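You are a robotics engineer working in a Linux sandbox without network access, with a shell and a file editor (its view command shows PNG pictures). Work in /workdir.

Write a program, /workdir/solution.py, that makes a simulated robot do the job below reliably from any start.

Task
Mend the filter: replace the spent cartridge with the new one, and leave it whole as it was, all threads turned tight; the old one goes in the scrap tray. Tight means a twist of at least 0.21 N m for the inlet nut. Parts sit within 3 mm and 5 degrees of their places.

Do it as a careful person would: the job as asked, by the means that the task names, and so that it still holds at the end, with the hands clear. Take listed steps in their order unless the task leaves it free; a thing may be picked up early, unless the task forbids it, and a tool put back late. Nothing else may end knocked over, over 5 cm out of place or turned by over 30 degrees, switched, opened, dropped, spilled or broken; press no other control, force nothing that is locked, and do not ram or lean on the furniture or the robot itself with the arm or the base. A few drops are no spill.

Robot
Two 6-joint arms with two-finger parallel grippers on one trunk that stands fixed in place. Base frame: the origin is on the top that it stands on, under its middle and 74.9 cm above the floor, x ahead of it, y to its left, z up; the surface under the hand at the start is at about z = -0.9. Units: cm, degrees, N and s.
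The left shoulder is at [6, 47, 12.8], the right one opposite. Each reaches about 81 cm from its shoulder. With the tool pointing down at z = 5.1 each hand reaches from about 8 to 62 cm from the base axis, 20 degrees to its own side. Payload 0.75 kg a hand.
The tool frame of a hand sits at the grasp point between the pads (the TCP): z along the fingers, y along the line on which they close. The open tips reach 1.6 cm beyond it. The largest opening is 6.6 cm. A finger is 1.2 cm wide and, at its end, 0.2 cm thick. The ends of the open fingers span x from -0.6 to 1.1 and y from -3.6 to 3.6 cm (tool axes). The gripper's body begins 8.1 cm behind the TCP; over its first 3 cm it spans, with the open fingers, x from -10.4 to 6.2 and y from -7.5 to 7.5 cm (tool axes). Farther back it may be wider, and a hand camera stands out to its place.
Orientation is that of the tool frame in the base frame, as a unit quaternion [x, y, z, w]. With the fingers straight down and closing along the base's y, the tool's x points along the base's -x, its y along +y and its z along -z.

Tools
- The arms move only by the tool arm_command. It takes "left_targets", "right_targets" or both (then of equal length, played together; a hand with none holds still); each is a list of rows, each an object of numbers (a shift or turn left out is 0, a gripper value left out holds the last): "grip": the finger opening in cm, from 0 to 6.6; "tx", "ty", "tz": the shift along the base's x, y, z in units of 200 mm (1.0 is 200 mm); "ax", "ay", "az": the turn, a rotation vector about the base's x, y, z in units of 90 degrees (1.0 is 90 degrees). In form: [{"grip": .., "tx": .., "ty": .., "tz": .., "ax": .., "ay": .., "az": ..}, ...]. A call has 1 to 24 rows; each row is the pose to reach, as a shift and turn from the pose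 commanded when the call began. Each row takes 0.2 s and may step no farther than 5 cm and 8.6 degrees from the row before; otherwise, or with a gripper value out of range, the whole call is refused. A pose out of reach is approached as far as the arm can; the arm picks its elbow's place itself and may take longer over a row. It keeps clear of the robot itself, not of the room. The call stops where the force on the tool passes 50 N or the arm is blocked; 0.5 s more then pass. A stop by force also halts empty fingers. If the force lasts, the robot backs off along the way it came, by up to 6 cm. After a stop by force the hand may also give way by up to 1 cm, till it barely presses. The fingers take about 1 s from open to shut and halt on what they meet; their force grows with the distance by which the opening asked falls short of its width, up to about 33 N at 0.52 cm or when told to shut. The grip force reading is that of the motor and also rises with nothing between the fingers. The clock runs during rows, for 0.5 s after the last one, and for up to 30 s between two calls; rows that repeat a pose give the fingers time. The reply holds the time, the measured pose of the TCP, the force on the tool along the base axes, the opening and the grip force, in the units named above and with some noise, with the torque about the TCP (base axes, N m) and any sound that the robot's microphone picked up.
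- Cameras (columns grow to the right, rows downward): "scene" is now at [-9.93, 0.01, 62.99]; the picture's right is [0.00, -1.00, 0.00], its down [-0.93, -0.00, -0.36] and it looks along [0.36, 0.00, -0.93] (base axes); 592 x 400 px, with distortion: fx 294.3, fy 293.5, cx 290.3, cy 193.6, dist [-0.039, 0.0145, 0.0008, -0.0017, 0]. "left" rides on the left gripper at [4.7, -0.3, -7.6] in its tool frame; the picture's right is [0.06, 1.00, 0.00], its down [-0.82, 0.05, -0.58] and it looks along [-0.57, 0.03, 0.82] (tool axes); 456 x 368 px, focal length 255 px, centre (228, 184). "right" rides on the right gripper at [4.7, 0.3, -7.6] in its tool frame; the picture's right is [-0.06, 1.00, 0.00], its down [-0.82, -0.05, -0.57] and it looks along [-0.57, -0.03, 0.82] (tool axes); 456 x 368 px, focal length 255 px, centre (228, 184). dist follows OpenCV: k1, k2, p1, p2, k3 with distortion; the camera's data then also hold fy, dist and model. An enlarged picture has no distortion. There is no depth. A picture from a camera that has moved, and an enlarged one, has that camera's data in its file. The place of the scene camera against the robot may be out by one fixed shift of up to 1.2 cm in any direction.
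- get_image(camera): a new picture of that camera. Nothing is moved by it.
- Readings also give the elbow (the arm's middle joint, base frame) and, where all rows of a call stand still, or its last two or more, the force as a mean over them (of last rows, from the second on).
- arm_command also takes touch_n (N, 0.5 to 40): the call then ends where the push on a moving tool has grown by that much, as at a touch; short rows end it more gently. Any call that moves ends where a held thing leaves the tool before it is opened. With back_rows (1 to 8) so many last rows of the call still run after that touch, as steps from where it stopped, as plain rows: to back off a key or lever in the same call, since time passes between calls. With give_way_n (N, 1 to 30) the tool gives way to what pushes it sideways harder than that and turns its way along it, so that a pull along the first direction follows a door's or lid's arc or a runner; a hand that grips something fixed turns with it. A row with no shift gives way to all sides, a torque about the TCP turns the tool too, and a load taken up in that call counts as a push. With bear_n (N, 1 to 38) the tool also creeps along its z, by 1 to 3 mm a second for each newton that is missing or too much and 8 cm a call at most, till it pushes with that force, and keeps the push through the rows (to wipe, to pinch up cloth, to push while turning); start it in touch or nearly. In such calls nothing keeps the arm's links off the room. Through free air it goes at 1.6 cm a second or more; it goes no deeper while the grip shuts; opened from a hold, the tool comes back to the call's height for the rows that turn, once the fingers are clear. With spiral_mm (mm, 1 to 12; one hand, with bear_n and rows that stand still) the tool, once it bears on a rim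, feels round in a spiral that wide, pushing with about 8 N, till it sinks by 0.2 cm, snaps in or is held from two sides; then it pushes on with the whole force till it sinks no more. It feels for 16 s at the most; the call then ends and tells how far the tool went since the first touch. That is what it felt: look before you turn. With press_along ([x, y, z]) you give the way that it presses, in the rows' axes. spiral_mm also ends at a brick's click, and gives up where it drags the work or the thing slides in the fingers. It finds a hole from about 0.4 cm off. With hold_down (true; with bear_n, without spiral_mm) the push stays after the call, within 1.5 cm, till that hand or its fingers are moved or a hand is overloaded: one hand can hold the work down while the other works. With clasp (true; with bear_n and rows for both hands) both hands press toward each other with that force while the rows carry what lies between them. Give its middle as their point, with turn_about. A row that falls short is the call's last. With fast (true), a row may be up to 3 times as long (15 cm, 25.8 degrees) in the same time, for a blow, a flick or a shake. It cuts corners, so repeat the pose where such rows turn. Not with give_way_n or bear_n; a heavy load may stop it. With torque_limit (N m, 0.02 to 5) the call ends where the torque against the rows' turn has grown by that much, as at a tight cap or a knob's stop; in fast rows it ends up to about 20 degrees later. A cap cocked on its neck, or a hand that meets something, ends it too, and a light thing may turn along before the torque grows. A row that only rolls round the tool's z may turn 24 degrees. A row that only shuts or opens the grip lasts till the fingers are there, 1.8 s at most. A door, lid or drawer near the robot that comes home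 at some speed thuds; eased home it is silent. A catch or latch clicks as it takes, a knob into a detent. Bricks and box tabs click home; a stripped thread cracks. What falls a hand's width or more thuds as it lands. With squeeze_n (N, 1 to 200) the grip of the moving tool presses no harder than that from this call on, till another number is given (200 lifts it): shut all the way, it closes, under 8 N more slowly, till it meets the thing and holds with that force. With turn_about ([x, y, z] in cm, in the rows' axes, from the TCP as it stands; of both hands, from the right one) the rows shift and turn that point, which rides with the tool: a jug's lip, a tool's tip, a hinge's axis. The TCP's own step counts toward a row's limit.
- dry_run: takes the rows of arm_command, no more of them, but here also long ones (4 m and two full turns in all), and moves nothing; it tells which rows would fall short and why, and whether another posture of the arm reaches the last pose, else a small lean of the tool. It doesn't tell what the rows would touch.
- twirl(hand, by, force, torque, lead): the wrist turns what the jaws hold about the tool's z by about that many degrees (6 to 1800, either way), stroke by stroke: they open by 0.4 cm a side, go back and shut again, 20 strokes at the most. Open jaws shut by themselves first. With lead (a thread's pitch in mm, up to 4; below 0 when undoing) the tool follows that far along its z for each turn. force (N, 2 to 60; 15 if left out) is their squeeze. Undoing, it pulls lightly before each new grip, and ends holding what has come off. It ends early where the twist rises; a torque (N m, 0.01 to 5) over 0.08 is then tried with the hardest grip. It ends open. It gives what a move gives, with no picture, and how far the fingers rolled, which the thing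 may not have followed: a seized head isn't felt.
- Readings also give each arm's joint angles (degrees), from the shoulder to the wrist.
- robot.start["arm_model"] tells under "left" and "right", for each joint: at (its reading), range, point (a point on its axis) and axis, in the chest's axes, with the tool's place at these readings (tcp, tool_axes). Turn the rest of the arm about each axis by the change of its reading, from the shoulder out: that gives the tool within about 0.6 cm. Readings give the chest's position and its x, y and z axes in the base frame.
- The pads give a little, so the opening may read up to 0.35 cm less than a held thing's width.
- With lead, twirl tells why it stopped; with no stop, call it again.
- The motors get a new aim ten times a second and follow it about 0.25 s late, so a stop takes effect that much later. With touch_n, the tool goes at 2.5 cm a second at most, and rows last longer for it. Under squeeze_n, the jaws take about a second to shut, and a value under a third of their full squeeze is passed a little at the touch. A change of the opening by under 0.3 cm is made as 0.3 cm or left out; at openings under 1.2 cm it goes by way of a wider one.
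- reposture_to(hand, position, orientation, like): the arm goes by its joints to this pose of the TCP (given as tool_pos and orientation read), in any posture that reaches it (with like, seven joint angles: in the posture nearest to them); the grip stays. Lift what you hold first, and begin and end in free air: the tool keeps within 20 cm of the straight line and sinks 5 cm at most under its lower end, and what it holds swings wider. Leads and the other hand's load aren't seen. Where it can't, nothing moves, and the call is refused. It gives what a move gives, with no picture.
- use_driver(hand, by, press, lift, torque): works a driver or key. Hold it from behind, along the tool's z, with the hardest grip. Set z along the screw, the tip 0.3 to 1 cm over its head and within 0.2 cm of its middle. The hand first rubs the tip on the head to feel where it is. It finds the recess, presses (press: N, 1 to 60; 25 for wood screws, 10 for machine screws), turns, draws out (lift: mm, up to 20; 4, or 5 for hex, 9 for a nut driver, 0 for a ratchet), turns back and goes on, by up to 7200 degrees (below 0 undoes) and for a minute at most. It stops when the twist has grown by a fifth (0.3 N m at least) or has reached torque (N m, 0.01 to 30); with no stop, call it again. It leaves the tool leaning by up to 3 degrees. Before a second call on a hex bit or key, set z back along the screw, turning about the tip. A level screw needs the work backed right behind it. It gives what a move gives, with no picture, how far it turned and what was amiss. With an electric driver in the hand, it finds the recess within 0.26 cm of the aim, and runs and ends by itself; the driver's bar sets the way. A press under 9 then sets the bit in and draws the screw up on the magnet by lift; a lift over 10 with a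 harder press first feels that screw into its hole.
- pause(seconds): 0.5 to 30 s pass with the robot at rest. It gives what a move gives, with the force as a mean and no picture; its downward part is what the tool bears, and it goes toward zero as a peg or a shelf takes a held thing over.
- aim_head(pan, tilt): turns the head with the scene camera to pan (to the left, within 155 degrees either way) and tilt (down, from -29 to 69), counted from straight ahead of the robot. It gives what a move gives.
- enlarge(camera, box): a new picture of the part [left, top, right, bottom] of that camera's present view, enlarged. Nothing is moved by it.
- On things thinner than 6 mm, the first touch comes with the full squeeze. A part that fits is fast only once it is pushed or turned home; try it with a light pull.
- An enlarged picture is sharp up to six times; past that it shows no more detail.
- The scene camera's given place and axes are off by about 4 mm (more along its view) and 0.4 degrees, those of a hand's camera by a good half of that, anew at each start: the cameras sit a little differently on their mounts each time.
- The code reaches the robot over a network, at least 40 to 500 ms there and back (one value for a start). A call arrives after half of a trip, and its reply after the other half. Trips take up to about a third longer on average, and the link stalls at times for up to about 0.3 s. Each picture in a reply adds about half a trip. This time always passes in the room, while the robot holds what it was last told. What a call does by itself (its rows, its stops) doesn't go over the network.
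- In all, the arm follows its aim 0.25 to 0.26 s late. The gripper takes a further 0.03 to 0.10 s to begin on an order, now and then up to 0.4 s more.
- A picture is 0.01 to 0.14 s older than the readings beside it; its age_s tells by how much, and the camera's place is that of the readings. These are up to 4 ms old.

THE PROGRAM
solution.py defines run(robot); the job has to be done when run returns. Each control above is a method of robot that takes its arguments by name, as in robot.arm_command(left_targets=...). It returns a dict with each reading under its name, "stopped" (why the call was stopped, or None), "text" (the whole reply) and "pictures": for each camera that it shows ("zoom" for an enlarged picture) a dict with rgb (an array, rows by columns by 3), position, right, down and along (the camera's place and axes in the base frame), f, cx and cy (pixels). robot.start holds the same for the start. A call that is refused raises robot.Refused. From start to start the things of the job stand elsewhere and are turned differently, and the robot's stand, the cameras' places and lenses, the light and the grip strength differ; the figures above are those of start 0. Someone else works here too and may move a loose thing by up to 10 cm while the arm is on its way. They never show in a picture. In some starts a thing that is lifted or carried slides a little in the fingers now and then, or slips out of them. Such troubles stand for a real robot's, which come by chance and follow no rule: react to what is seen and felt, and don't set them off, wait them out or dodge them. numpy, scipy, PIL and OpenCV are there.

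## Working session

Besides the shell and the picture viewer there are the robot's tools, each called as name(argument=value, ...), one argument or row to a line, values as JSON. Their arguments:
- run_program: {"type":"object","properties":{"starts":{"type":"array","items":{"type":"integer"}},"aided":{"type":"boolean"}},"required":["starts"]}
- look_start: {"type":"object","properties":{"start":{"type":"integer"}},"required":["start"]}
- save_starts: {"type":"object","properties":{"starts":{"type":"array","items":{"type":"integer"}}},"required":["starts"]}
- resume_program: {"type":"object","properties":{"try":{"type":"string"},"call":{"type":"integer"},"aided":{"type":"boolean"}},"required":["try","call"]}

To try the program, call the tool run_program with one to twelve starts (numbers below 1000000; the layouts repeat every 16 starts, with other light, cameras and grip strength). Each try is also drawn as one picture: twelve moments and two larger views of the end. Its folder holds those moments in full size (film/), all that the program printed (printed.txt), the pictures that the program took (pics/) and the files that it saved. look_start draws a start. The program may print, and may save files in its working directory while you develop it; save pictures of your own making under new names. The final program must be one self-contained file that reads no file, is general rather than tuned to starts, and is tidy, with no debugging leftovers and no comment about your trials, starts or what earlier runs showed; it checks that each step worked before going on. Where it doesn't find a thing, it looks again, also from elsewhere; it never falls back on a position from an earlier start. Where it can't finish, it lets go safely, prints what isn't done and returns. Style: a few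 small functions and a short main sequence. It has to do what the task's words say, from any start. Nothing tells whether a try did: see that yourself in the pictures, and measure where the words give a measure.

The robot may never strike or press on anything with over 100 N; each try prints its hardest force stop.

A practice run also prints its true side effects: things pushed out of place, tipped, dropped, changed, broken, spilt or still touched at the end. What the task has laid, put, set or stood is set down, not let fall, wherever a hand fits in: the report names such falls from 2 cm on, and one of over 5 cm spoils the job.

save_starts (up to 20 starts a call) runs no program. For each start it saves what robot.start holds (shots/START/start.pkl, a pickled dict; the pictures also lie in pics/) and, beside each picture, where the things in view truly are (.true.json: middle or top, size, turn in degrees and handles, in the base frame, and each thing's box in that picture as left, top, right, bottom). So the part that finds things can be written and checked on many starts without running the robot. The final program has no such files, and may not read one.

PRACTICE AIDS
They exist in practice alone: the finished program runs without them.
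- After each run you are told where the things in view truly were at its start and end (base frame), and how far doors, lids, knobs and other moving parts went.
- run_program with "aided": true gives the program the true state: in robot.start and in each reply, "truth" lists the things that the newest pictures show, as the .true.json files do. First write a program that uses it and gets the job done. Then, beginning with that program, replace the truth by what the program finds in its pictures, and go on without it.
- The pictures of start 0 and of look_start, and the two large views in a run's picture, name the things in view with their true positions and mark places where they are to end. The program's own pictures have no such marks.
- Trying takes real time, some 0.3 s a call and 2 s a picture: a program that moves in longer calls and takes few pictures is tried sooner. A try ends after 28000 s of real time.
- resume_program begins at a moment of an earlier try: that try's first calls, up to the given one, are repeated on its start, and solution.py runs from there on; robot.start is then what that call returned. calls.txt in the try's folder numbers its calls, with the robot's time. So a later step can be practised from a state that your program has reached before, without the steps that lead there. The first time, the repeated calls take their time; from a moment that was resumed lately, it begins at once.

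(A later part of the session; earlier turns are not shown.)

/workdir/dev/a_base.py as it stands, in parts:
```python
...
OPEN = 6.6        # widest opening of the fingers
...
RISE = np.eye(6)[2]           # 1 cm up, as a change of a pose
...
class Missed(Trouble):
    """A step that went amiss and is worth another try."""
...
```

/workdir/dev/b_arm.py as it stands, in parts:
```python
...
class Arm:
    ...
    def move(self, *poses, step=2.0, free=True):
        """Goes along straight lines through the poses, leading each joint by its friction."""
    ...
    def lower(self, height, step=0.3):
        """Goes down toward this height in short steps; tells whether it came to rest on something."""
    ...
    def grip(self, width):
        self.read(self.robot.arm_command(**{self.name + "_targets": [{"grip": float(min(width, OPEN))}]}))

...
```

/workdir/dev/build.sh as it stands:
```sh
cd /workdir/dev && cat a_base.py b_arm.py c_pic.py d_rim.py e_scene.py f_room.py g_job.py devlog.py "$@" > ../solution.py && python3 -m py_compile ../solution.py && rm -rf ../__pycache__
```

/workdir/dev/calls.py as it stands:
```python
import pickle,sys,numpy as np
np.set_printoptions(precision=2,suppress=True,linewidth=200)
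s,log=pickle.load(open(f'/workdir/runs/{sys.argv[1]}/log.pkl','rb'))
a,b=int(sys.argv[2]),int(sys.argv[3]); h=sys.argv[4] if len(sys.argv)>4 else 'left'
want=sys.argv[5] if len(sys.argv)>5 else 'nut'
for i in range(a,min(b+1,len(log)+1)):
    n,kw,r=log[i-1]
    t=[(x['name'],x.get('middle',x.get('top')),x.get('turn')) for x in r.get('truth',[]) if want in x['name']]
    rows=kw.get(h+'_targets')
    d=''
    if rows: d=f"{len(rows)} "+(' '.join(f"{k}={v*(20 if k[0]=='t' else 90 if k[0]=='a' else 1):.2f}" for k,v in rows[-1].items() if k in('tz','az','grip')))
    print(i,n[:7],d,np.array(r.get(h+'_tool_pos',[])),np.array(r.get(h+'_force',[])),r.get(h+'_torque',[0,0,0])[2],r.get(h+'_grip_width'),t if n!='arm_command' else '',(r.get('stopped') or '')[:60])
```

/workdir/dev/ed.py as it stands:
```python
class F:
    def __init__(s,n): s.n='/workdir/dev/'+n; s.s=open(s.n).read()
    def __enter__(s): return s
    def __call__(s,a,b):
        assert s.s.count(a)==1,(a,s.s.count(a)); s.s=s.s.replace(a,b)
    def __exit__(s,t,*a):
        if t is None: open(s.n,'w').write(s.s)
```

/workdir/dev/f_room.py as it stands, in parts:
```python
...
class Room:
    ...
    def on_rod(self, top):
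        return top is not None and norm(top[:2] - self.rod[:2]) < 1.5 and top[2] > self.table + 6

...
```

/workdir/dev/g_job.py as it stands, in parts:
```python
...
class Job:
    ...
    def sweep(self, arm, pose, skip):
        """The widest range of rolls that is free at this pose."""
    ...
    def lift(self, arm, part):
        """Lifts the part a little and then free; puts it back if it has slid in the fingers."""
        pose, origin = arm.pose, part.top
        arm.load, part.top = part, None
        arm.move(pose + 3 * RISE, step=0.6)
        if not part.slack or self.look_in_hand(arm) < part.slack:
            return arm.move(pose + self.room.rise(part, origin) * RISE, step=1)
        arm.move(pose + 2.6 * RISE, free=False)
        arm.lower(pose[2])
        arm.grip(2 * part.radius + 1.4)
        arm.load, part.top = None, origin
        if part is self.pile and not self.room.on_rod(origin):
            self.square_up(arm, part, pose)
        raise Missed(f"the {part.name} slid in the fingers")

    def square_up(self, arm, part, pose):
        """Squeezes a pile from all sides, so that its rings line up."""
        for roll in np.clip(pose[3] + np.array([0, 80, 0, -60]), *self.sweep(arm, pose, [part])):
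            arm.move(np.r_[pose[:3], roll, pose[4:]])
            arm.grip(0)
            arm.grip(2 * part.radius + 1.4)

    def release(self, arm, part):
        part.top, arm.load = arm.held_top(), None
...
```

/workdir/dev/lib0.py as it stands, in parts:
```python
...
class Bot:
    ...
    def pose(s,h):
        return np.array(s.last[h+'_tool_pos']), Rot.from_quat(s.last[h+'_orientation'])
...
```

```bash
cd /workdir/dev; cat c_pic.py d_rim.py e_scene.py f_room.py devlog.py
```

```text
# ---------------------------------------------------------------- pictures

EVEN = np.array([0.75487767, 0.56984029, 0.41421356, 0.30277564, 0.14005494, 0.61803399])   # strides that fill a box evenly


class Picture:
    """A picture with its camera's true place; that of a hand camera follows the arm's calibration."""

    def __init__(self, data, arm=None, shift=0):
        self.rgb = data["rgb"].astype(np.float32)
        self.size = np.array(self.rgb.shape[1::-1])
        self.focal = np.array([data["f"], data.get("fy", data["f"])])
        self.centre = np.array([data["cx"], data["cy"]]) - 0.5
        self.dist = np.array(data.get("dist", np.zeros(5)), float)
        axes = np.column_stack([data["right"], data["down"], data["along"]])
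        self.place, self.axes = self.given = np.array(data["position"]) + shift, Rotation.from_matrix(axes).as_matrix()
        self.arm, self.shift = arm, shift
        if arm:
            self.joints = arm.joints
            self.calibrate(arm.errors)

    def calibrate(self, errors):
        place, R = self.arm.correct(self.joints, *self.given, errors[:6])
        self.place, self.axes = place + R @ errors[6:9], R @ turn(errors[9:12])

    def pixels(self, points):
        local = (points - self.place) @ self.axes
        flat = np.clip(local[..., :2] / np.maximum(local[..., 2:], 1e-3), -2, 2)
        if self.dist.any():
            x, y = flat[..., 0], flat[..., 1]
            k1, k2, p1, p2, k3 = self.dist
            r2 = x * x + y * y
            radial = 1 + r2 * (k1 + r2 * (k2 + r2 * k3))
            flat = np.stack([x * radial + 2 * p1 * x * y + p2 * (r2 + 2 * x * x),
                             y * radial + 2 * p2 * x * y + p1 * (r2 + 2 * y * y)], -1)
        return flat * self.focal + self.centre

    def points(self, pixels, height):
        """Where these pixels' rays meet the level plane at this height."""
        flat = (np.reshape(pixels, (-1, 1, 2)) - self.centre) / self.focal
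        flat = cv2.undistortPoints(flat, np.eye(3), self.dist)[:, 0]
        rays = np.column_stack([flat, np.ones(len(flat))]) @ self.axes.T
        return self.place + rays * (height - self.place[2]) / np.minimum(rays[:, 2:], -1e-3)

    def level(self, point, height):
        """Where the line of sight to the point meets the level plane at this height."""
        return self.place + (point - self.place) * (height - self.place[2]) / (point[2] - self.place[2])

    def sample(self, image, points):
        """The values of an image of this size where the points show; 0 outside."""
        pixels = self.pixels(points).astype(np.float32)
        values = cv2.remap(image, pixels.reshape(len(pixels), -1, 2), None, cv2.INTER_LINEAR)
        return values.reshape(pixels.shape[:-1] + image.shape[2:])

    def enlarge(self, robot, points, radius):
        """A new picture from the same camera, enlarged on balls round the points."""
        pixels, radii = self.pixels(points), self.focal * radius / norm(points - self.place)[:, None]
        low, high = (pixels - radii).min(0), (pixels + radii).max(0)
        half = self.size / 2 * min(1, ((high - low) / self.size).max())
        middle = np.clip((low + high) / 2, half, self.size - half)
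        box = np.r_[middle - half, middle + half].round(1).tolist()
        reply = robot.enlarge(camera=self.arm.name if self.arm else "scene", box=box)
        return Picture(reply["pictures"]["zoom"], self.arm, self.shift)


def search(score, first, steps, rounds=13):
    """Best of a score over the box from -1 to 1 in each dimension, by breeding random trials."""
    random = np.random.default_rng(0)
    trials = (np.arange(first)[:, None] * EVEN[:len(steps)] + 0.5) % 1 * 2 - 1
    for number in range(rounds):
        scores = np.concatenate([score(some, number) for some in np.array_split(trials, len(trials) // 2000 + 1)])
        shrink = 0.8 ** number
        best = np.argsort(-scores)[:int(60 * shrink) + 4]
        winner, trials = trials[best[0]], np.resize(trials[best], (300, len(steps)))
        trials[len(best):] += random.normal(size=trials[len(best):].shape) * np.minimum(steps, 0.5) * shrink
        trials = np.clip(trials, -1, 1)
    return winner, scores[best[0]]


def peaks(image, count):
    """Pixels of the highest local maxima."""
    rows, columns = np.nonzero((image == ndimage.maximum_filter(image, 21)) & (image > 0))
    order = np.argsort(-image[rows, columns])[:count]
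    return np.column_stack([columns, rows])[order]


def edge_field(picture):
    """Edge strength, evened out over the picture, times the cosine and sine of twice its direction."""
    smooth = cv2.GaussianBlur(np.sqrt(picture.rgb + 4), (0, 0), 0.8)
    slope = (cv2.Scharr(smooth, -1, 1, 0) + 1j * cv2.Scharr(smooth, -1, 0, 1)) / 32
    power = (np.abs(slope) ** 2).sum(-1)
    field = (slope ** 2).sum(-1) / np.sqrt((power + 0.01) * (cv2.GaussianBlur(power, (0, 0), 4) + 0.02))
    return np.dstack([field.real, field.imag]).astype(np.float32)


def rim_scores(picture, field, rims, tops, axes, count):
    """How well the edges follow these circles, for each top centre and axis; low circles count where they show."""
    angles = np.linspace(0, 2 * np.pi, count, endpoint=False)[:, None]
    u, v = across(axes)
    outward = u[:, None] * np.cos(angles) + v[:, None] * np.sin(angles)
    points = (tops[:, None, None] + rims[:, 0, None, None] * outward[:, None]
              + rims[:, 1, None, None] * axes[:, None, None])
    pixels = picture.pixels(points).astype(np.float32)
    along = (np.roll(pixels, 1, 2) - np.roll(pixels, -1, 2)) @ [1, 1j]
    seen = cv2.remap(field, pixels.reshape(len(tops), -1, 2), None, cv2.INTER_LINEAR).reshape(pixels.shape) @ [1, -1j]
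    fit = -np.real(seen * along ** 2) / (np.abs(along) ** 2 + 1e-9)
    facing = ((picture.place - points.mean(0)) * outward[0]).sum(-1) > 0
    return fit[:, facing | (rims[:, 1:] > -1)].mean(-1)


def fit_rims(picture, rims, top, reach, depth, tilt=0, axis=UP, ignore=()):
    """Top centre, axis and score of a round part, sought within a reach sideways, a depth and a tilt."""
    distance = norm(top - picture.place)
    view = (top - picture.place) / distance
    shifts = np.vstack([np.array(across(view if tilt else UP)) * reach, view * depth])
    tilts = np.array(across(axis)) * np.radians(tilt)
    field, per_cm = edge_field(picture), picture.focal[0] / distance
    for point in ignore:
        cv2.circle(field, picture.pixels(point).astype(int).tolist(), int(2.4 * per_cm), (0, 0), -1)
    fields = [cv2.GaussianBlur(field, (0, 0), blur * per_cm) for blur in (0.05, 0.02)] + [field]

    def frames(trials):
        axes = axis + trials[:, 3:] @ tilts
        return top + trials[:, :3] @ shifts, axes / norm(axes)[:, None]

    def score(trials, number):
        tops, axes = frames(trials)
        open_face = np.minimum(-2.5 * axes @ view, 1)     # circles seen edge-on would match any straight edge
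        return open_face * rim_scores(picture, fields[min(number // 3, 2)], rims, tops, axes, 32 if number < 6 else 72)

    steps = np.array([0.05, 0.05, 0.025 * distance, 3, 3]) / np.maximum([reach, reach, depth, tilt, tilt], 1e-3)
    best, quality = search(score, int(np.clip(900 * reach ** 2, 1500, 40000)), steps)
    tops, axes = frames(best[None])
    return tops[0], axes[0], quality


def fit_fallen(picture, part, foot):
    """Top centre, axis and score of a part near this place on the table, whichever way it lies."""
    ends = [(foot + part.height * UP, UP)]
    ends += [(foot + part.radius * UP + part.height / 2 * turn(yaw * UP)[0], turn(yaw * UP)[0]) for yaw in range(0, 360, 20)]
    fits = [(*fit_rims(picture, rims, end, 2.8, 0.6, 0, axis), rims) for end, axis in ends for rims in (part.rims, part.base)
            if axis[2] or axis @ (picture.place - end) > 0.35 * norm(picture.place - end)]
    end, axis, _, rims = max(fits, key=lambda fit: fit[2])
    end, axis, quality = fit_rims(picture, rims, end, 0.5, 0.8, 15, axis)
    return (end, axis, quality) if rims is part.rims else (end - part.height * axis, -axis, quality)


# ---------------------------------------------------------------- the scene camera

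def yellowness(rgb):
    """How much more yellow each pixel is than its surroundings."""
    red, green, blue = cv2.GaussianBlur(rgb, (0, 0), 0.7).transpose(2, 0, 1)
    yellow = cv2.morphologyEx((np.minimum(red, green) - blue) / (red + 30), cv2.MORPH_TOPHAT, np.ones((11, 11)))
    return yellow * np.clip((green - blue) / (green + 10) - 0.3, 0, 0.35)


def blueness(rgb):
    red, green, blue = cv2.GaussianBlur(rgb, (0, 0), 1.5).transpose(2, 0, 1)
    return np.clip((blue - np.maximum(red, 0.8 * green)) / (blue + 30) - 0.2, 0, 0.2)


def find_leaflet(scene, table):
    """Middle of the leaflet's bottom edge, the way into it and half its width."""
    light = np.log(scene.rgb[..., 2] + 20)
    paper = cv2.morphologyEx(light, cv2.MORPH_CLOSE, np.ones((7, 7)))
    ink = np.minimum(cv2.blur(1.0 * ((paper - light > 0.15) & (paper > np.percentile(paper, 65))), (15, 15)), 0.1)
    middle = scene.points(peaks(cv2.GaussianBlur(ink, (0, 0), 40, borderType=cv2.BORDER_CONSTANT), 1), table + 12)[0]

    def edges(trials):
        yaw = np.arctan2(middle[1], middle[0]) + 0.9 * trials[:, 0]
        into = np.column_stack([np.cos(yaw), np.sin(yaw), 0 * yaw])
        foot = middle - 12 * UP + into * (10 * trials[:, 1:2] - 5) + np.cross(UP, into) * 12 * trials[:, 2:3]
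        return foot, into, 21 + 2 * trials[:, 3]

    outline = np.array([(u, 0, 0, 0.7) for u in np.linspace(-1, 1, 40)]      # places on the page and ways into it
                       + [(u, v, -u, 0) for u in (-1, 1) for v in np.linspace(0.1, 0.6, 10)])
    inside = np.mgrid[-0.8:0.8:6j, 0.1:0.5:3j].reshape(2, -1).T

    def score(trials, _):
        foot, into, half = edges(trials)
        page = np.stack([np.cross(UP, into), 0.65 * into + 1.26 * UP], 1) * half[:, None, None]
        shades = np.array([scene.sample(paper, foot[:, None] + (outline[:, :2] + step * outline[:, 2:]) @ page)
                           for step in (0.025, 0.07, 0.14, -0.025, -0.07, -0.14)])
        return np.clip(shades[:3] - shades[3:], -0.05, 0.25).mean((0, 2)) + scene.sample(ink, foot[:, None] + inside @ page).mean(1)

    return [value[0] for value in edges(search(score, 4000, [0.05, 0.1, 0.15, 0.3])[0][None])]


def find_tray(picture, table):
    """Middle of the tray's floor, its axes and half its width; None if it does not show whole."""
    red, green, blue = cv2.GaussianBlur(picture.rgb, (0, 0), 0.7).transpose(2, 0, 1)
    labels, count = ndimage.label((red > 2.1 * green + 8) & (red > 1.8 * blue))
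    if not count:
        return None
    pixels = np.argwhere(labels == 1 + np.argmax(np.bincount(labels.ravel())[1:]))[:, ::-1]
    middle, size, angle = cv2.minAreaRect(picture.points(pixels, table + 3)[:, :2].astype(np.float32))
    return (np.r_[middle, table + 0.4], turn(UP * angle), max(size) / 2) if min(size) > 10.5 else None


def newcomers(before, scene, height):
    """Places at this height where something shows that was not there before, the largest first."""
    old, new = (np.sqrt(cv2.GaussianBlur(picture.rgb, (0, 0), 0.8) + 4) for picture in (before, scene))
    near = np.ones((3, 3))
    change = norm(np.maximum(np.maximum(new - cv2.dilate(old, near), cv2.erode(old, near) - new), 0))
    sharp = norm(cv2.morphologyEx(new, cv2.MORPH_GRADIENT, near))
    blobs = ndimage.binary_closing((change > 1) & (sharp > 2), iterations=4)
    _, _, sizes, pixels = cv2.connectedComponentsWithStats(blobs.astype(np.uint8))
    places = scene.points(pixels, height)
    return [places[i] for i in np.argsort(-sizes[:, 4]) if i and sizes[i, 4] > 30 and norm(places[i]) < 55]


def bare_table(scene, table):
    """Places on the table, 2 cm apart, and how far it is bare round each; what is off its colour counts half."""
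    line = np.arange(-40, 40, 0.5)
    cells = np.stack(np.meshgrid(line, line, [table], indexing="ij"), -1)[:, :, 0]
    light = np.log(scene.sample(cv2.GaussianBlur(scene.rgb, (0, 0), 2), cells) + 15)
    tint = light - 0.85 * light.mean(-1, keepdims=True)
    slope = norm(np.concatenate(np.gradient(tint, axis=(0, 1)), -1))
    middle = (np.abs(cells[..., 0] - 5) < 9) & (np.abs(cells[..., 1]) < 33)
    unlike = norm(tint - np.median(tint[middle], 0))
    plain = (slope < 0.012 + np.percentile(slope[middle], 20)) & (unlike < 0.2)
    labels, _ = ndimage.label(ndimage.binary_opening(plain, iterations=2))
    bare = np.isin(labels, labels[middle & (labels > 0)])
    likely, sure = (ndimage.distance_transform_edt(mask)[::4, ::4] * 0.5 for mask in (bare, bare & (unlike < 0.1)))
    return cells[::4, ::4][likely > 2.4], (np.minimum(likely, 8) + sure)[likely > 2.4] / 2


# ---------------------------------------------------------------- the room

HAND = np.array([[0, 6.2, -9.2, 1.9], [0, -6.2, -9.2, 1.9], [0, 3.3, -9.2, 2.2], [0, -3.3, -9.2, 2.2],
                 [0, 0, -10.5, 2.6], [5.1, 0, -8.3, 1.4], [-8.6, 0, -11.8, 3], [-5, 0, -13, 2.2],
                 [0, 0, -13, 3.4], [0, 0, -17, 3.6], [0, 0, -20.5, 3.8]])     # balls: x, y, z, radius
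FINGER = np.array([[0, 0.2, 1, 0.7], [0, 0.6, -1.5, 1.3], [1, 1, -5.3, 1.8], [-1, 1, -5.3, 1.8]])
WRIST, BONE = 20.0, 30.3      # lengths from the TCP to the wrist, and of the upper arm and forearm


class Part:
    """A round part: the circles [radius, height] that show from its top and from its base, its size and place."""

    def __init__(self, name, rims, base, radius, height, level, depth, slack, tilts=(0,), colour=None):
        self.name, self.colour = name, colour
        self.model = np.array(rims), np.array(base), radius, height, level     # level: of its top in the filter
        self.depth, self.tilts = depth, tilts     # how far under its top the TCP goes, and at which tilts
        self.slack = slack                        # how far it may slide in the fingers
        self.top = self.seat = None               # where its top is, and where it belongs
        self.resize(1.03)

    def resize(self, scale):
        self.scale = scale
        self.rims, self.base, self.radius, self.height, self.level = (value * scale for value in self.model)

    def ends(self, top, axis=UP):
        """The middles of its highest and its lowest circle."""
        return np.array([top, top + self.rims[:, 1].min() * axis])


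class Room:
    """What stands on the table, and how well a hand keeps clear of it."""

    def __init__(self, parts):
        self.parts = parts
        self.table, self.rod, self.leaflet, self.tray, self.bare = -0.5, None, None, None, None

    def on_rod(self, top):
        return top is not None and norm(top[:2] - self.rod[:2]) < 1.5 and top[2] > self.table + 6

    def in_tray(self, top):
        return self.tray is not None and np.abs((top - self.tray[0]) @ self.tray[1][:, :2]).max() < self.tray[2] - 1.5

    def around(self, top):
        """The things that a hand has to come close to in order to hold a part here."""
        if self.on_rod(top):
            return ["filter"] + [part for part in self.parts if self.on_rod(part.top)]
        return ["tray"] if self.in_tray(top) else []

    def headroom(self, place):
        """The height from which the fingertips may go sideways here."""
        return self.rod[2] + 1.5 if norm(place[:2] - self.rod[:2]) < 4 else self.table

    def rise(self, part, top):
        """How far a part has to be lifted from here to be free."""
        return self.rod[2] - top[2] + part.height + 2.5 if self.on_rod(top) else 5

    def distance(self, points, skip=()):
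        """How far the points are from everything but the table and the things to skip."""
        posts = [(0, 0, 5.4, 5.5), (0, 0, 4.0, 8.6), (6, 47, 9, 15), (6, -47, 9, 15)]
        posts += [(*part.top[:2], part.radius, part.top[2]) for part in self.parts
                  if part.top is not None and part not in skip]
        if "filter" not in skip:
            posts += [(*self.rod[:2], radius, top) for radius, top in
                      ((5.8, self.table + 2.4), (2.7, self.table + 5), (0.6, self.rod[2]))]
        x, y, z = np.moveaxis(points, -1, 0)
        gaps = [np.hypot((x - 0.5) * 0.949 + (z - 9) * 0.315, y) - 1.8]      # the mast
        for px, py, radius, top in posts:
            out, over = np.hypot(x - px, y - py) - radius, z - top
            gaps.append(np.where((out > 0) & (over > 0), np.hypot(out, over), np.maximum(out, over)))
        foot, into, half = self.leaflet
        deep, high = (points - foot) @ into, z - self.table
        gaps.append(np.max([0.32 * high - 0.947 * deep, deep - 21, high - 28.5,
                            np.abs((points - foot) @ np.cross(UP, into)) - half - 1], 0) - 0.5)
        if self.tray is not None and "tray" not in skip:
            middle, axes, half = self.tray
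            gaps.append(np.maximum(np.abs((points - middle) @ axes[:, :2]).max(-1) - half, high - 3.8))
        return np.min(gaps, 0)

    def clearance(self, arm, poses, skip=(), width=OPEN):
        """How far the arm keeps from the things and from the ends of its reach, at each pose."""
        finger = FINGER + [0, width / 2, 0, 0]
        balls = np.vstack([HAND, finger, finger * [1, -1, 1, 1]])
        R = arm.axes_at(poses)
        points = poses[:, None, :3] + balls[:, :3] @ R.transpose(0, 2, 1)
        wrist = poses[:, :3] - WRIST * R[:, :, 2]
        span = wrist - arm.shoulder
        length = norm(span)[:, None]
        lift = UP - span * span[:, 2:] / length ** 2
        elbow = span / 2 + lift / norm(lift)[:, None] * np.sqrt(np.maximum(BONE ** 2 - length ** 2 / 4, 0))
        bend = np.degrees(np.arccos(np.clip(((span - elbow) * R[:, :, 2]).sum(-1) / BONE, -1, 1)))
        forearm = np.stack([wrist + (elbow - span) * share for share in (0.2, 0.4, 0.6)], 1)
        gaps = self.distance(np.hstack([points, forearm]), skip) - np.r_[balls[:, 3], 4.7, 3.6, 3.3]
        outward = (elbow * span / norm(span[:, :2])[:, None])[:, :2].sum(-1)
        return np.min([gaps.min(-1), (points[..., 2] - balls[:, 3]).min(-1) - self.table + 3,
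                       2 * (59.5 - length[:, 0]), length[:, 0] - 18, outward + 15,
                       (bend - 12) / 4, (122 - bend) / 2], 0) - arm.caution

    def route(self, arm, goal):
        """Poses that lead the hand, with the part that it holds, clear of everything to the goal."""
        start, load = arm.pose, arm.load
        hang = load.height + arm.held[0][2] if load else TIP

        def corners(trials):
            poses = np.tile([start, start, goal, goal], (len(trials), 1, 1))
            poses[:, 1:3, :3] += trials.reshape(-1, 2, 3) * [14, 14, 12] + [0, 0, 8]
            return poses

        def gaps(paths):
            shares = np.linspace(0, 1, 8)[:, None]
            poses = (paths[:, :-1, None] * (1 - shares) + paths[:, 1:, None] * shares).reshape(-1, 6)
            gap = np.minimum(self.clearance(arm, poses, (), arm.width), poses[:, 2] - hang - self.table)
            if load:
                body = poses[:, None, :3] + np.linspace(0.7 * load.radius - hang, 0, 3)[:, None] * UP
                gap = np.minimum(gap, self.distance(body).min(-1) - 1.1 * load.radius)
            return gap.reshape(len(paths), -1)

        def score(trials, _):
            paths = corners(trials)
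            return -norm(np.diff(paths[..., :3], axis=1)).sum(-1) - 3 * (np.maximum(3 - gaps(paths), 0) ** 2).sum(-1)

        straight = gaps(np.linspace(start, goal, 4)[None])[0]
        ends = min(straight[0], straight[-1])
        if straight.min() > (2.5 if norm(goal[:3] - start[:3]) > 8 else min(2.5, ends - 0.3)):
            return [goal]
        path = corners(search(score, 400, [0.3] * 6, 7)[0][None])
        note("route", path[0, 1, :3] - start[:3], path[0, 2, :3] - goal[:3], ends, straight.min(), gaps(path).min())
        if gaps(path).min() < min(ends - 0.5, 0.2):
            raise Missed(f"the {arm.name} hand has no free way to {np.round(goal[:3], 1)}")
        return list(path[0, 1:])

    def holds(self, arm, part, tops, tilts=None, rolls=None):
        """For each tilt and each place of the part's top, the best pose to hold and lift it there, and its cost."""
        tilts, rolls = tilts or part.tilts, np.array(rolls or range(-150, 151, 15 if len(tops) == 1 else 30))
        poses = np.zeros((len(tilts), len(tops), len(rolls), 6))
        poses[..., :3], poses[..., 3] = (np.array(tops) - part.depth * UP)[:, None], rolls
        poses[..., 4] = np.reshape(tilts, (-1, 1, 1))
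        rise, skip = (self.rise(part, tops[0]), self.around(tops[0])) if len(tops) == 1 else (5, [])
        gap = np.min([self.clearance(arm, poses.reshape(-1, 6) + height * RISE, [part, *skip], 2 * part.radius + 1.5)
                      for height in np.linspace(0, rise, int(rise / 4) + 1)], 0).reshape(poses.shape[:3])
        cost = np.maximum(3.5 - gap, 0) ** 2 + 30 * np.maximum(0.8 - gap, 0) + (rolls / 70) ** 2 + (poses[..., 4] / 15) ** 2
        cost[(gap < -0.3) | (np.abs(rolls) > 150)] = np.inf
        return np.take_along_axis(poses, cost.argmin(2)[..., None, None], 2)[:, :, 0], cost.min(2)

    def spots(self, part):
        """Where the part's top could be with the part set aside, and how crowded or far each of these places is."""
        places, space = self.bare
        gap, away = self.distance(places + UP, [part]) - part.radius, norm((places - self.rod)[:, :2])
        cost = np.maximum(7 - gap, 0) ** 2 / 4 + np.maximum(8 - space, 0) ** 2 / 6 + away / 10 + np.maximum(16 - away, 0) / 2
        good = (gap > 1.5) & (away < 36)
        return np.c_[places[good, :2], np.full(good.sum(), self.table + part.height)], cost[good]




import pickle, time, traceback
np.set_printoptions(precision=2, suppress=True, linewidth=200)
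NOTES=[]; SPY=None
def note(*a):
    line=f"[{len(SPY.log) if SPY else 0}] "+' '.join(f"{x:.2f}" if isinstance(x,(float,np.floating)) else str(x) for x in a)
    NOTES.append(line)
class Spy:
    def __init__(s,robot):
        s._r=robot; s.start=robot.start; s.Refused=robot.Refused; s.log=[]; s.truth={}
        for t in robot.start.get('truth',[]): s.truth[t['name']]=t
    def __getattr__(s,name):
        f=getattr(s._r,name)
        def g(**kw):
            r=f(**kw)
            for t in r.get('truth',[]): s.truth[t['name']]=t
            s.log.append((name,kw,{k:(v if k!='pictures' else {c:{a:b for a,b in p.items() if a!='rgb'} for c,p in v.items()}) for k,v in r.items()}))
            if r.get('stopped'): note('STOPPED',r['stopped'])
            if 'heard' in r.get('text',''): note('SOUND',[l for l in r['text'].split('\n') if 'heard' in l])
            return r
        return g
FITS=[]
_fit=fit_rims
def fit_rims(picture,rims,top,reach,depth,tilt=0,axis=UP,ignore=()):
    out=_fit(picture,rims,top,reach,depth,tilt,axis,ignore)
    FITS.append(dict(call=getattr(picture,'call',None),place=picture.place,axes=picture.axes,rims=rims,top=top,axis=axis,args=(reach,depth,tilt),out=out,given=picture.given[0]-picture.shift,f=picture.focal[0],c=picture.centre))
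    return out
_pinit=Picture.__init__
def _init(self,data,arm=None,shift=0):
    _pinit(self,data,arm,shift); self.call=len(SPY.log) if SPY else 0
Picture.__init__=_init
JOB=[]
_jinit=Job.__init__
def _ji(self,robot):
    _jinit(self,robot); JOB.append(self)
Job.__init__=_ji
_run=run
def run(robot):
    global SPY
    NOTES.clear(); FITS.clear(); JOB.clear()
    SPY=Spy(robot); t=time.process_time()
    try: _run(SPY)
    except Exception:
        note(traceback.format_exc()); print(traceback.format_exc().strip().split('\n')[-1][-200:])
    finally:
        note('cpu',time.process_time()-t)
        open('notes.txt','w').write('\n'.join(NOTES)+'\n')
        pickle.dump(({k:v for k,v in SPY.start.items() if k!='pictures'},SPY.log),open('log.pkl','wb'))
        pickle.dump(FITS,open('fits.pkl','wb'))
```

```bash
cd /workdir/dev; cat brief.sh rng.sh nq.sh; ls /workdir; ls /workdir/runs 2>/dev/null | tail -15; ls /workdir/tries 2>/dev/null | tail -14
```

```text
# the notable lines of the runs of one batch
for d in /workdir/runs/$1_start*; do r=$(basename $d); echo "== $r"; sh /workdir/dev/nq.sh $r | grep -e MISSED -e STOPPED -e SOUND -e tight -e Traceback -e stood -e ENGAGED | grep -v -e "torque grew" -e "MISSED.*held thing" | sed 's/; the commanded.*//; s/stopped in row//' | cut -c1-130 | head -8; done
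# sh rng.sh RUN a b : notes between two calls
awk -v a=$2 -v b=$3 '{n=substr($1,2)+0} n>=a&&n<=b' /workdir/runs/$1/notes.txt | cut -c1-200 | sed 's/  */ /g; s/\[ /[/g; s/ \]/]/g' | awk '/ low /{printf "%s/%s ",$3+0,$4+0; p=1; next} / wind /{printf "w%s/%s/%s ",$3+0,$4+0,$5+0; p=1; next}{if(p)print ""; p=0; print}'
# notes without the step lists
grep -v -e ' low ' -e ' route ' -e ' wind ' /workdir/runs/$1/notes.txt | cut -c1-${2:-170} | sed 's/  */ /g; s/\[ /[/g; s/ \]/]/g'
dev
pics
runs
scenes
shots
solution.py
start0
042_start120
043_start113
043_start120
044_start144
044_start145
044_start146
044_start147
044_start148
044_start149
044_start150
044_start151
044_start152
044_start154
044_start155
044_start156
```

```bash
cd /workdir/dev; sh rng.sh 044_start151 340 420 | head -60; python3 calls.py 044_start151 352 378
```

```text
3.5/0.01 5.4/0.16 8.6/0.45 
[343] thread new cartridge [-0.04 -0.03 -10.64 0.67 0.55 -0.03] -0.36
[347] look new cartridge [13.58 8.48 8.7] [0.04 -0.03 -0.05] 1.03
[348] seated new cartridge [-0. -0.05 0.04]
[352] spot inlet nut 1.20 [18.2 23.84 2.61] [0.23 -0.06 0.1] 1.14
[353] spot housing 1.20 [2.57 20.35 8.32] [0.4 0.42 -1.04] 1.57
[354] spot pile of rings 1.20 [26.49 20.04 3.73] [0.43 0.08 -0.18] 1.47
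[355] spot spent cartridge 1.20 [22.51 -12.21 3.85] [0.1 0.07 -0.01] 1.23
[355] plan pile of rings [7.77 0.01] left [26.06 19.96 2.11 0. 0. 0.] [13.58 8.53 10.92 0. 0. 0.] True
[357] look pile of rings [26.06 19.95 3.93] [0. -0.01 0.02] 1.61
[360] grasp pile of rings [0.13 0.1 -0.25 0.01 0.05 -0.21] 4.26 4.37
[362] in hand pile of rings [-0.1 -0.08 1.06] [0.37 -13.42 1.56] 1.39 [0.23] 4.29
4.2/-0.07 3.2/-0.19 3.8/-0.03 6.1/-0.01 12.4/0.27 
[370] sweep -150.00 30.00 3.40 3.19
[382] MISSED the pile of rings slid in the fingers
[388] spot inlet nut 1.20 [18.2 23.84 2.61] [0.23 -0.06 0.1] 1.16
[389] spot housing 1.20 [2.57 20.35 8.3] [0.4 0.43 -1.06] 1.57
[390] spot pile of rings 1.20 [26.27 20. 2.9] [0.21 0.06 -1.03] 0.93
[391] spot spent cartridge 1.20 [22.51 -12.21 3.85] [0.11 0.07 -0.01] 1.23
[394] spot pile of rings 1.20 [26.25 19.99 2.93] [0.18 0.05 -0.99] 0.93
[394] plan pile of rings [7.77 0.01] left [26.06 19.95 2.13 0. 0. 0.] [13.58 8.53 10.92 0. 0. 0.] True
[396] look pile of rings [25.86 20.04 3.19] [-0.21 0.09 -0.74] 0.86
[400] grasp pile of rings [-0.21 0.06 0.15 0.28 0.17 0.27] 4.18 4.37
[402] in hand pile of rings [-0.18 0.05 0.18] [1.35 -0.58 0.01] 0.97 [0.12] 4.16
[405] in hand pile of rings [0.01 -0.02 0.01] [-0.59 -0.02 -0.01] 0.97 [0.48] 4.16
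3.7/-0.04 4/0.04 3.4/-0.09 3.4/0 2.8/-0.06 4.1/-0.07 3.7/0.01 5.5/-0.03 3.4/-0.03 3.2/-0.01 4.4/-0.09 3.2/0 352 enlarge  [] [] 0 None [('inlet nut', None, None)] 
353 enlarge  [] [] 0 None [('inlet nut', None, None)] 
354 enlarge  [] [] 0 None [('inlet nut', None, None)] 
355 enlarge  [] [] 0 None [('inlet nut', None, None)] 
356 arm_com 15 tz=-25.08 az=-38.61 [25.81 19.48  8.36] [-3.7  6.6 -1.6] 0.01 6.59  
357 enlarge  [] [] 0 None [('inlet nut', None, None)] 
358 arm_com 7 tz=-6.46 az=0.32 [25.6  19.76  2.18] [-0.2  1.   3.1] -0.04 6.59  
359 arm_com 5 tz=0.04 az=0.65 [25.92 19.76  2.09] [-0.3 -1.3  3.8] 0.01 6.59  
360 arm_com 1 grip=0.00 [25.96 19.8   1.98] [ 1.4 -0.9  3.9] 0.01 4.26  
361 arm_com 8 tz=4.63 az=-0.30 [25.91 19.73  5.39] [-1.   0.5 -5.9] -0.02 4.29  
362 enlarge  [] [] 0 None [('inlet nut', None, None)] 
363 arm_com 3 tz=-1.98 az=-0.26 [25.79 19.79  4.82] [ 0.9 -1.2  3.8] -0.02 4.29  
364 arm_com 3 tz=-0.30 az=0.01 [25.81 19.78  4.47] [ 0.7 -1.   4.2] -0.01 4.29  
365 arm_com 3 tz=-0.30 az=0.01 [25.78 19.83  4.05] [-0.7 -0.6  3.2] -0.03 4.29  
366 arm_com 3 tz=-0.30 az=0.01 [25.77 19.78  3.91] [ 0.8 -0.4  3.8] -0.04 4.29  
367 arm_com 3 tz=-0.30 az=0.01 [25.8  19.74  3.63] [0.3 0.4 6.1] -0.06 4.29  
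368 arm_com 3 tz=-0.30 az=0.01 [25.89 19.58  3.61] [-1.5  2.2 12.4] -0.09 4.29  
369 arm_com 1 tz=0.27 az=-0.01 [25.89 19.58  3.61] [-1.3  2.1  9.1] -0.05 4.29  
370 arm_com 1 grip=5.77 [25.88 19.6   3.6 ] [-1.   2.   5.5] 0.01 5.78  
371 arm_com 3 tz=-1.37 az=0.06 [25.69 19.64  2.08] [ 0.4 -0.3  3.4] 0.07 5.78  
372 arm_com 1 grip=0.00 [25.71 19.67  2.05] [-2.1  2.1  4.5] 0.01 4.13  
373 arm_com 1 grip=5.77 [25.7  19.68  1.97] [-1.5  0.7  2. ] 0.02 5.82  
374 arm_com 8 tz=0.10 az=30.32 [25.78 19.88  1.89] [ 2.1 -2.9 -0.3] 0.01 5.82  
375 arm_com 1 grip=0.00 [25.78 19.89  1.89] [ 1.7 -3.   0.9] 0.03 4.11  
376 arm_com 1 grip=5.77 [25.78 19.89  1.89] [ 1.2 -1.3  0.1] 0.01 5.81  
377 arm_com 8 tz=0.22 az=-30.46 [25.67 19.98  1.9 ] [-0.2  1.5 -0.1] 0.07 5.81  
378 arm_com 1 grip=0.00 [25.62 19.94  1.9 ] [-2.1  2.8  0.1] -0.02 4.06  
```

```bash
cd /workdir/runs; grep -l "pile of rings slid" */notes.txt; echo; for r in 039 040 041 044; do grep -h "in hand pile" ${r}_start*/notes.txt | sed 's/  */ /g; s/\[ /[/g' | awk '{print}' ; done | awk '{print}' | cut -c1-110 | sort -t'[' -k3 | awk 'NR%8==0' | head -30
```

```text
039_start96/notes.txt
040_start100/notes.txt
044_start151/notes.txt

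[177] in hand pile of rings [-0.01 -0.02 -0. ] [-0.2 0.14 -0. ] 1.45 [1.1] 4.27
[486] in hand pile of rings [-0.01 0.01 -0.02] [0.33 -0.04 0. ] 1.43 [1.28] 4.13
[169] in hand pile of rings [-0.01 0.04 0.08] [-0.15 -0.29 0. ] 1.43 [0.81] 4.02
[162] in hand pile of rings [-0.02 -0.08 -0.19] [0.42 -0.21 0.01] 1.40 [1.11] 3.96
[159] in hand pile of rings [-0.02 0.02 -0.16] [0.49 -0.3 0. ] 1.32 [1.11] 3.94
[330] in hand pile of rings [-0.03 -0.01 -0.02] [0.33 -0.07 0. ] 1.49 [1.3] 4.13
[728] in hand pile of rings [-0.03 -0.05 0.1 ] [-0.2 -0.01 -0. ] 1.52 [1.27] 4.10
[196] in hand pile of rings [-0.04 -0. -0.21] [0.77 0.36 0.01] 1.35 [1.2] 4.07
[171] in hand pile of rings [-0.05 -0.02 -0.07] [0.19 0.13 0. ] 1.37 [1.26] 4.13
[345] in hand pile of rings [-0.07 -0.09 -0.15] [0.86 0.5 0.01] 1.54 [1.24] 4.24
[402] in hand pile of rings [-0.18 0.05 0.18] [1.35 -0.58 0.01] 0.97 [0.12] 4.16
[178] in hand pile of rings [0. 0.01 0.01] [-0.19 0.03 -0. ] 1.47 [1.16] 4.07
[337] in hand pile of rings [0.01 -0.03 -0.01] [0.05 -0.4 0. ] 1.47 [1.33] 4.22
[207] in hand pile of rings [0.01 -0.08 -0.07] [0.12 0.24 0. ] 1.38 [1.07] 4.07
[196] in hand pile of rings [0.02 -0.05 -0.12] [-0.2 -0.17 0. ] 1.42 [1.34] 4.22
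[183] in hand pile of rings [0.02 0.04 0.02] [0.01 0.35 0. ] 1.46 [1.25] 4.25
[379] in hand pile of rings [0.03 -0.03 -0.04] [-0.12 -0.03 -0. ] 1.46 [1.32] 4.05
[149] in hand pile of rings [0.03 0.03 -0.21] [0.25 -0.55 0. ] 1.39 [1.27] 4.00
[190] in hand pile of rings [0.04 0.06 -0.08] [0.6 -0.2 0. ] 1.46 [1.32] 4.08
[335] in hand pile of rings [0.05 0.01 -0.01] [0.23 -0.56 0. ] 1.39 [0.94] 4.06
[338] in hand pile of rings [0.07 -0.01 0.06] [0.15 -0.25 0. ] 1.35 [1.12] 4.08
```

```bash
cd /workdir/dev; cat tr.py; for w in bead sediment "inlet screen"; do echo $w; python3 tr.py 044_start151 "$w" 359 374; done; for r in 039_start96 040_start100; do echo $r; sh nq.sh $r | grep -B3 -A1 "pile of rings slid"; done
```

```text
"""python3 tr.py RUN word : changes of the truth over a run"""
import pickle,sys,numpy as np
s,log=pickle.load(open(f'/workdir/runs/{sys.argv[1]}/log.pkl','rb'))
last={}
a=int(sys.argv[3]) if len(sys.argv)>3 else 0; b=int(sys.argv[4]) if len(sys.argv)>4 else 9999
for i,(n,kw,r) in enumerate(log,1):
    for t in r.get('truth',[]):
        if any(w in t['name'] for w in sys.argv[2].split(',')) and a<=i<=b:
            v=(t.get('centre',t.get('top')),t.get('yaw'),t.get('tilt'))
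            if last.get(t['name'])!=v: print(i,t['name'],*v); last[t['name']]=v
bead
359 mineral bead cup [25.9, 19.8, 0.9] -52.0 0
360 mineral bead cup [26.1, 19.9, 0.9] -52.0 0
361 mineral bead cup [25.9, 19.7, 0.9] -52.0 0
368 mineral bead cup [26.0, 19.5, 0.9] -52.0 0
370 mineral bead cup [25.5, 19.1, 1.2] -52.0 9
371 mineral bead cup [26.2, 19.4, 0.9] -59.0 0
372 mineral bead cup [26.2, 19.3, 0.9] -59.0 0
sediment
359 sediment pad [25.9, 19.8, 2.4] -52.0 0
360 sediment pad [26.1, 19.9, 2.4] -52.0 0
361 sediment pad [26.1, 19.8, 4.7] -52.0 14
363 sediment pad [26.0, 19.9, 4.1] -52.0 14
364 sediment pad [26.0, 19.9, 3.8] -52.0 14
365 sediment pad [25.9, 19.9, 3.4] -52.0 14
366 sediment pad [25.9, 19.9, 3.2] -52.0 14
367 sediment pad [26.0, 19.8, 2.9] -52.0 14
368 sediment pad [26.0, 19.6, 2.9] -52.0 14
370 sediment pad [25.5, 19.3, 2.8] -52.0 9
371 sediment pad [26.8, 20.3, 3.4] -53.0 32
372 sediment pad [25.9, 19.7, 2.4] -51.0 0
inlet screen
359 inlet screen [25.9, 19.8, 3.5] -52.0 0
360 inlet screen [26.1, 19.9, 3.5] -52.0 0
361 inlet screen [26.0, 19.7, 5.7] -52.0 14
363 inlet screen [25.9, 19.8, 5.2] -52.0 14
364 inlet screen [25.9, 19.8, 4.8] -52.0 14
365 inlet screen [25.8, 19.8, 4.4] -52.0 14
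366 inlet screen [25.8, 19.8, 4.3] -52.0 14
367 inlet screen [25.8, 19.7, 4.0] -52.0 14
368 inlet screen [25.9, 19.6, 4.0] -52.0 14
370 inlet screen [25.3, 19.2, 3.8] -52.0 9
371 inlet screen [24.7, 19.3, 3.2] -52.0 44
372 inlet screen [27.0, 30.2, 2.1] -119.0 90
373 inlet screen [27.8, 31.6, 2.1] -119.0 90
039_start96
[164] look pile of rings [9.17 10.77 11.26] [-0.02 -0.04 -0.02] 1.26
[166] grasp pile of rings [-0.07 -0.07 -0.21 0.04 -0.18 -0.12] 3.94 4.22
[168] in hand pile of rings [0.05 -0.06 0.94] [-0.48 0.48 0.] 1.27 [0.97] 3.94
[176] MISSED the pile of rings slid in the fingers
[183] spot inlet nut 1.20 [-5.93 15.96 0.8] [0.12 0.08 -0.81] 1.06
040_start100
[173] look pile of rings [10.5 9.02 12.34] [0.05 -0.01 -0.23] 1.25
[176] grasp pile of rings [0.02 0.02 -0.25 -0.19 -0.21 -0.02] 4.12 4.36
[178] in hand pile of rings [0.02 0.14 1.71] [-0.52 -2.39 0.05] 1.25 [0.91] 4.16
[183] MISSED the pile of rings slid in the fingers
[190] spot inlet nut 1.20 [-4.21 15.61 2.04] [-0.11 -0.27 -0.13] 1.02
--
[197] look pile of rings [10.42 8.97 12.35] [-0.02 -0.06 -0.22] 1.22
[199] grasp pile of rings [0.08 0.03 -0.18 -0.26 0.03 0.08] 4.12 4.36
[201] in hand pile of rings [0.05 0.11 1.7] [0.29 0.24 0.] 1.26 [0.82] 4.22
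[205] MISSED the pile of rings slid in the fingers
[212] spot inlet nut 1.20 [-4.21 15.6 2.07] [-0.12 -0.28 -0.1] 1.02
```

```bash
cd /workdir/dev; cat > /tmp/e1.py <<'EOF'
from ed import F
with F('g_job.py') as rep:
    rep('''        arm.lower(pose[2])
        arm.grip(2 * part.radius + 1.4)
        arm.load, part.top = None, origin
        if part is self.pile and not self.room.on_rod(origin):
            self.square_up(arm, part, pose)
        raise Missed(f"the {part.name} slid in the fingers")

    def square_up(self, arm, part, pose):
        """Squeezes a pile from all sides, so that its rings line up."""
        for roll in np.clip(pose[3] + np.array([0, 80, 0, -60]), *self.sweep(arm, pose, [part])):
            arm.move(np.r_[pose[:3], roll, pose[4:]])
            arm.grip(0)
            arm.grip(2 * part.radius + 1.4)
''','''        arm.lower(pose[2])
        arm.load, part.top = None, origin
        if part is self.pile and not self.room.on_rod(origin):
            self.square_up(arm, part, pose)
        arm.grip(2 * part.radius + 1.4)
        raise Missed(f"the {part.name} slid in the fingers")

    def square_up(self, arm, part, pose):
        """Lets go just over any rings that stayed behind, and squeezes the pile from all sides to line them up."""
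        arm.move(arm.pose + 0.45 * RISE, free=False)
        for roll in np.clip(pose[3] + np.array([0, 80, 0, -60]), *self.sweep(arm, pose, [part])):
            arm.grip(OPEN)
            arm.move(np.r_[pose[:3], roll, pose[4:]])
            arm.grip(0)
''')
EOF
PYTHONPATH=. python3 /tmp/e1.py && sh build.sh && echo built
```

```text
built
```

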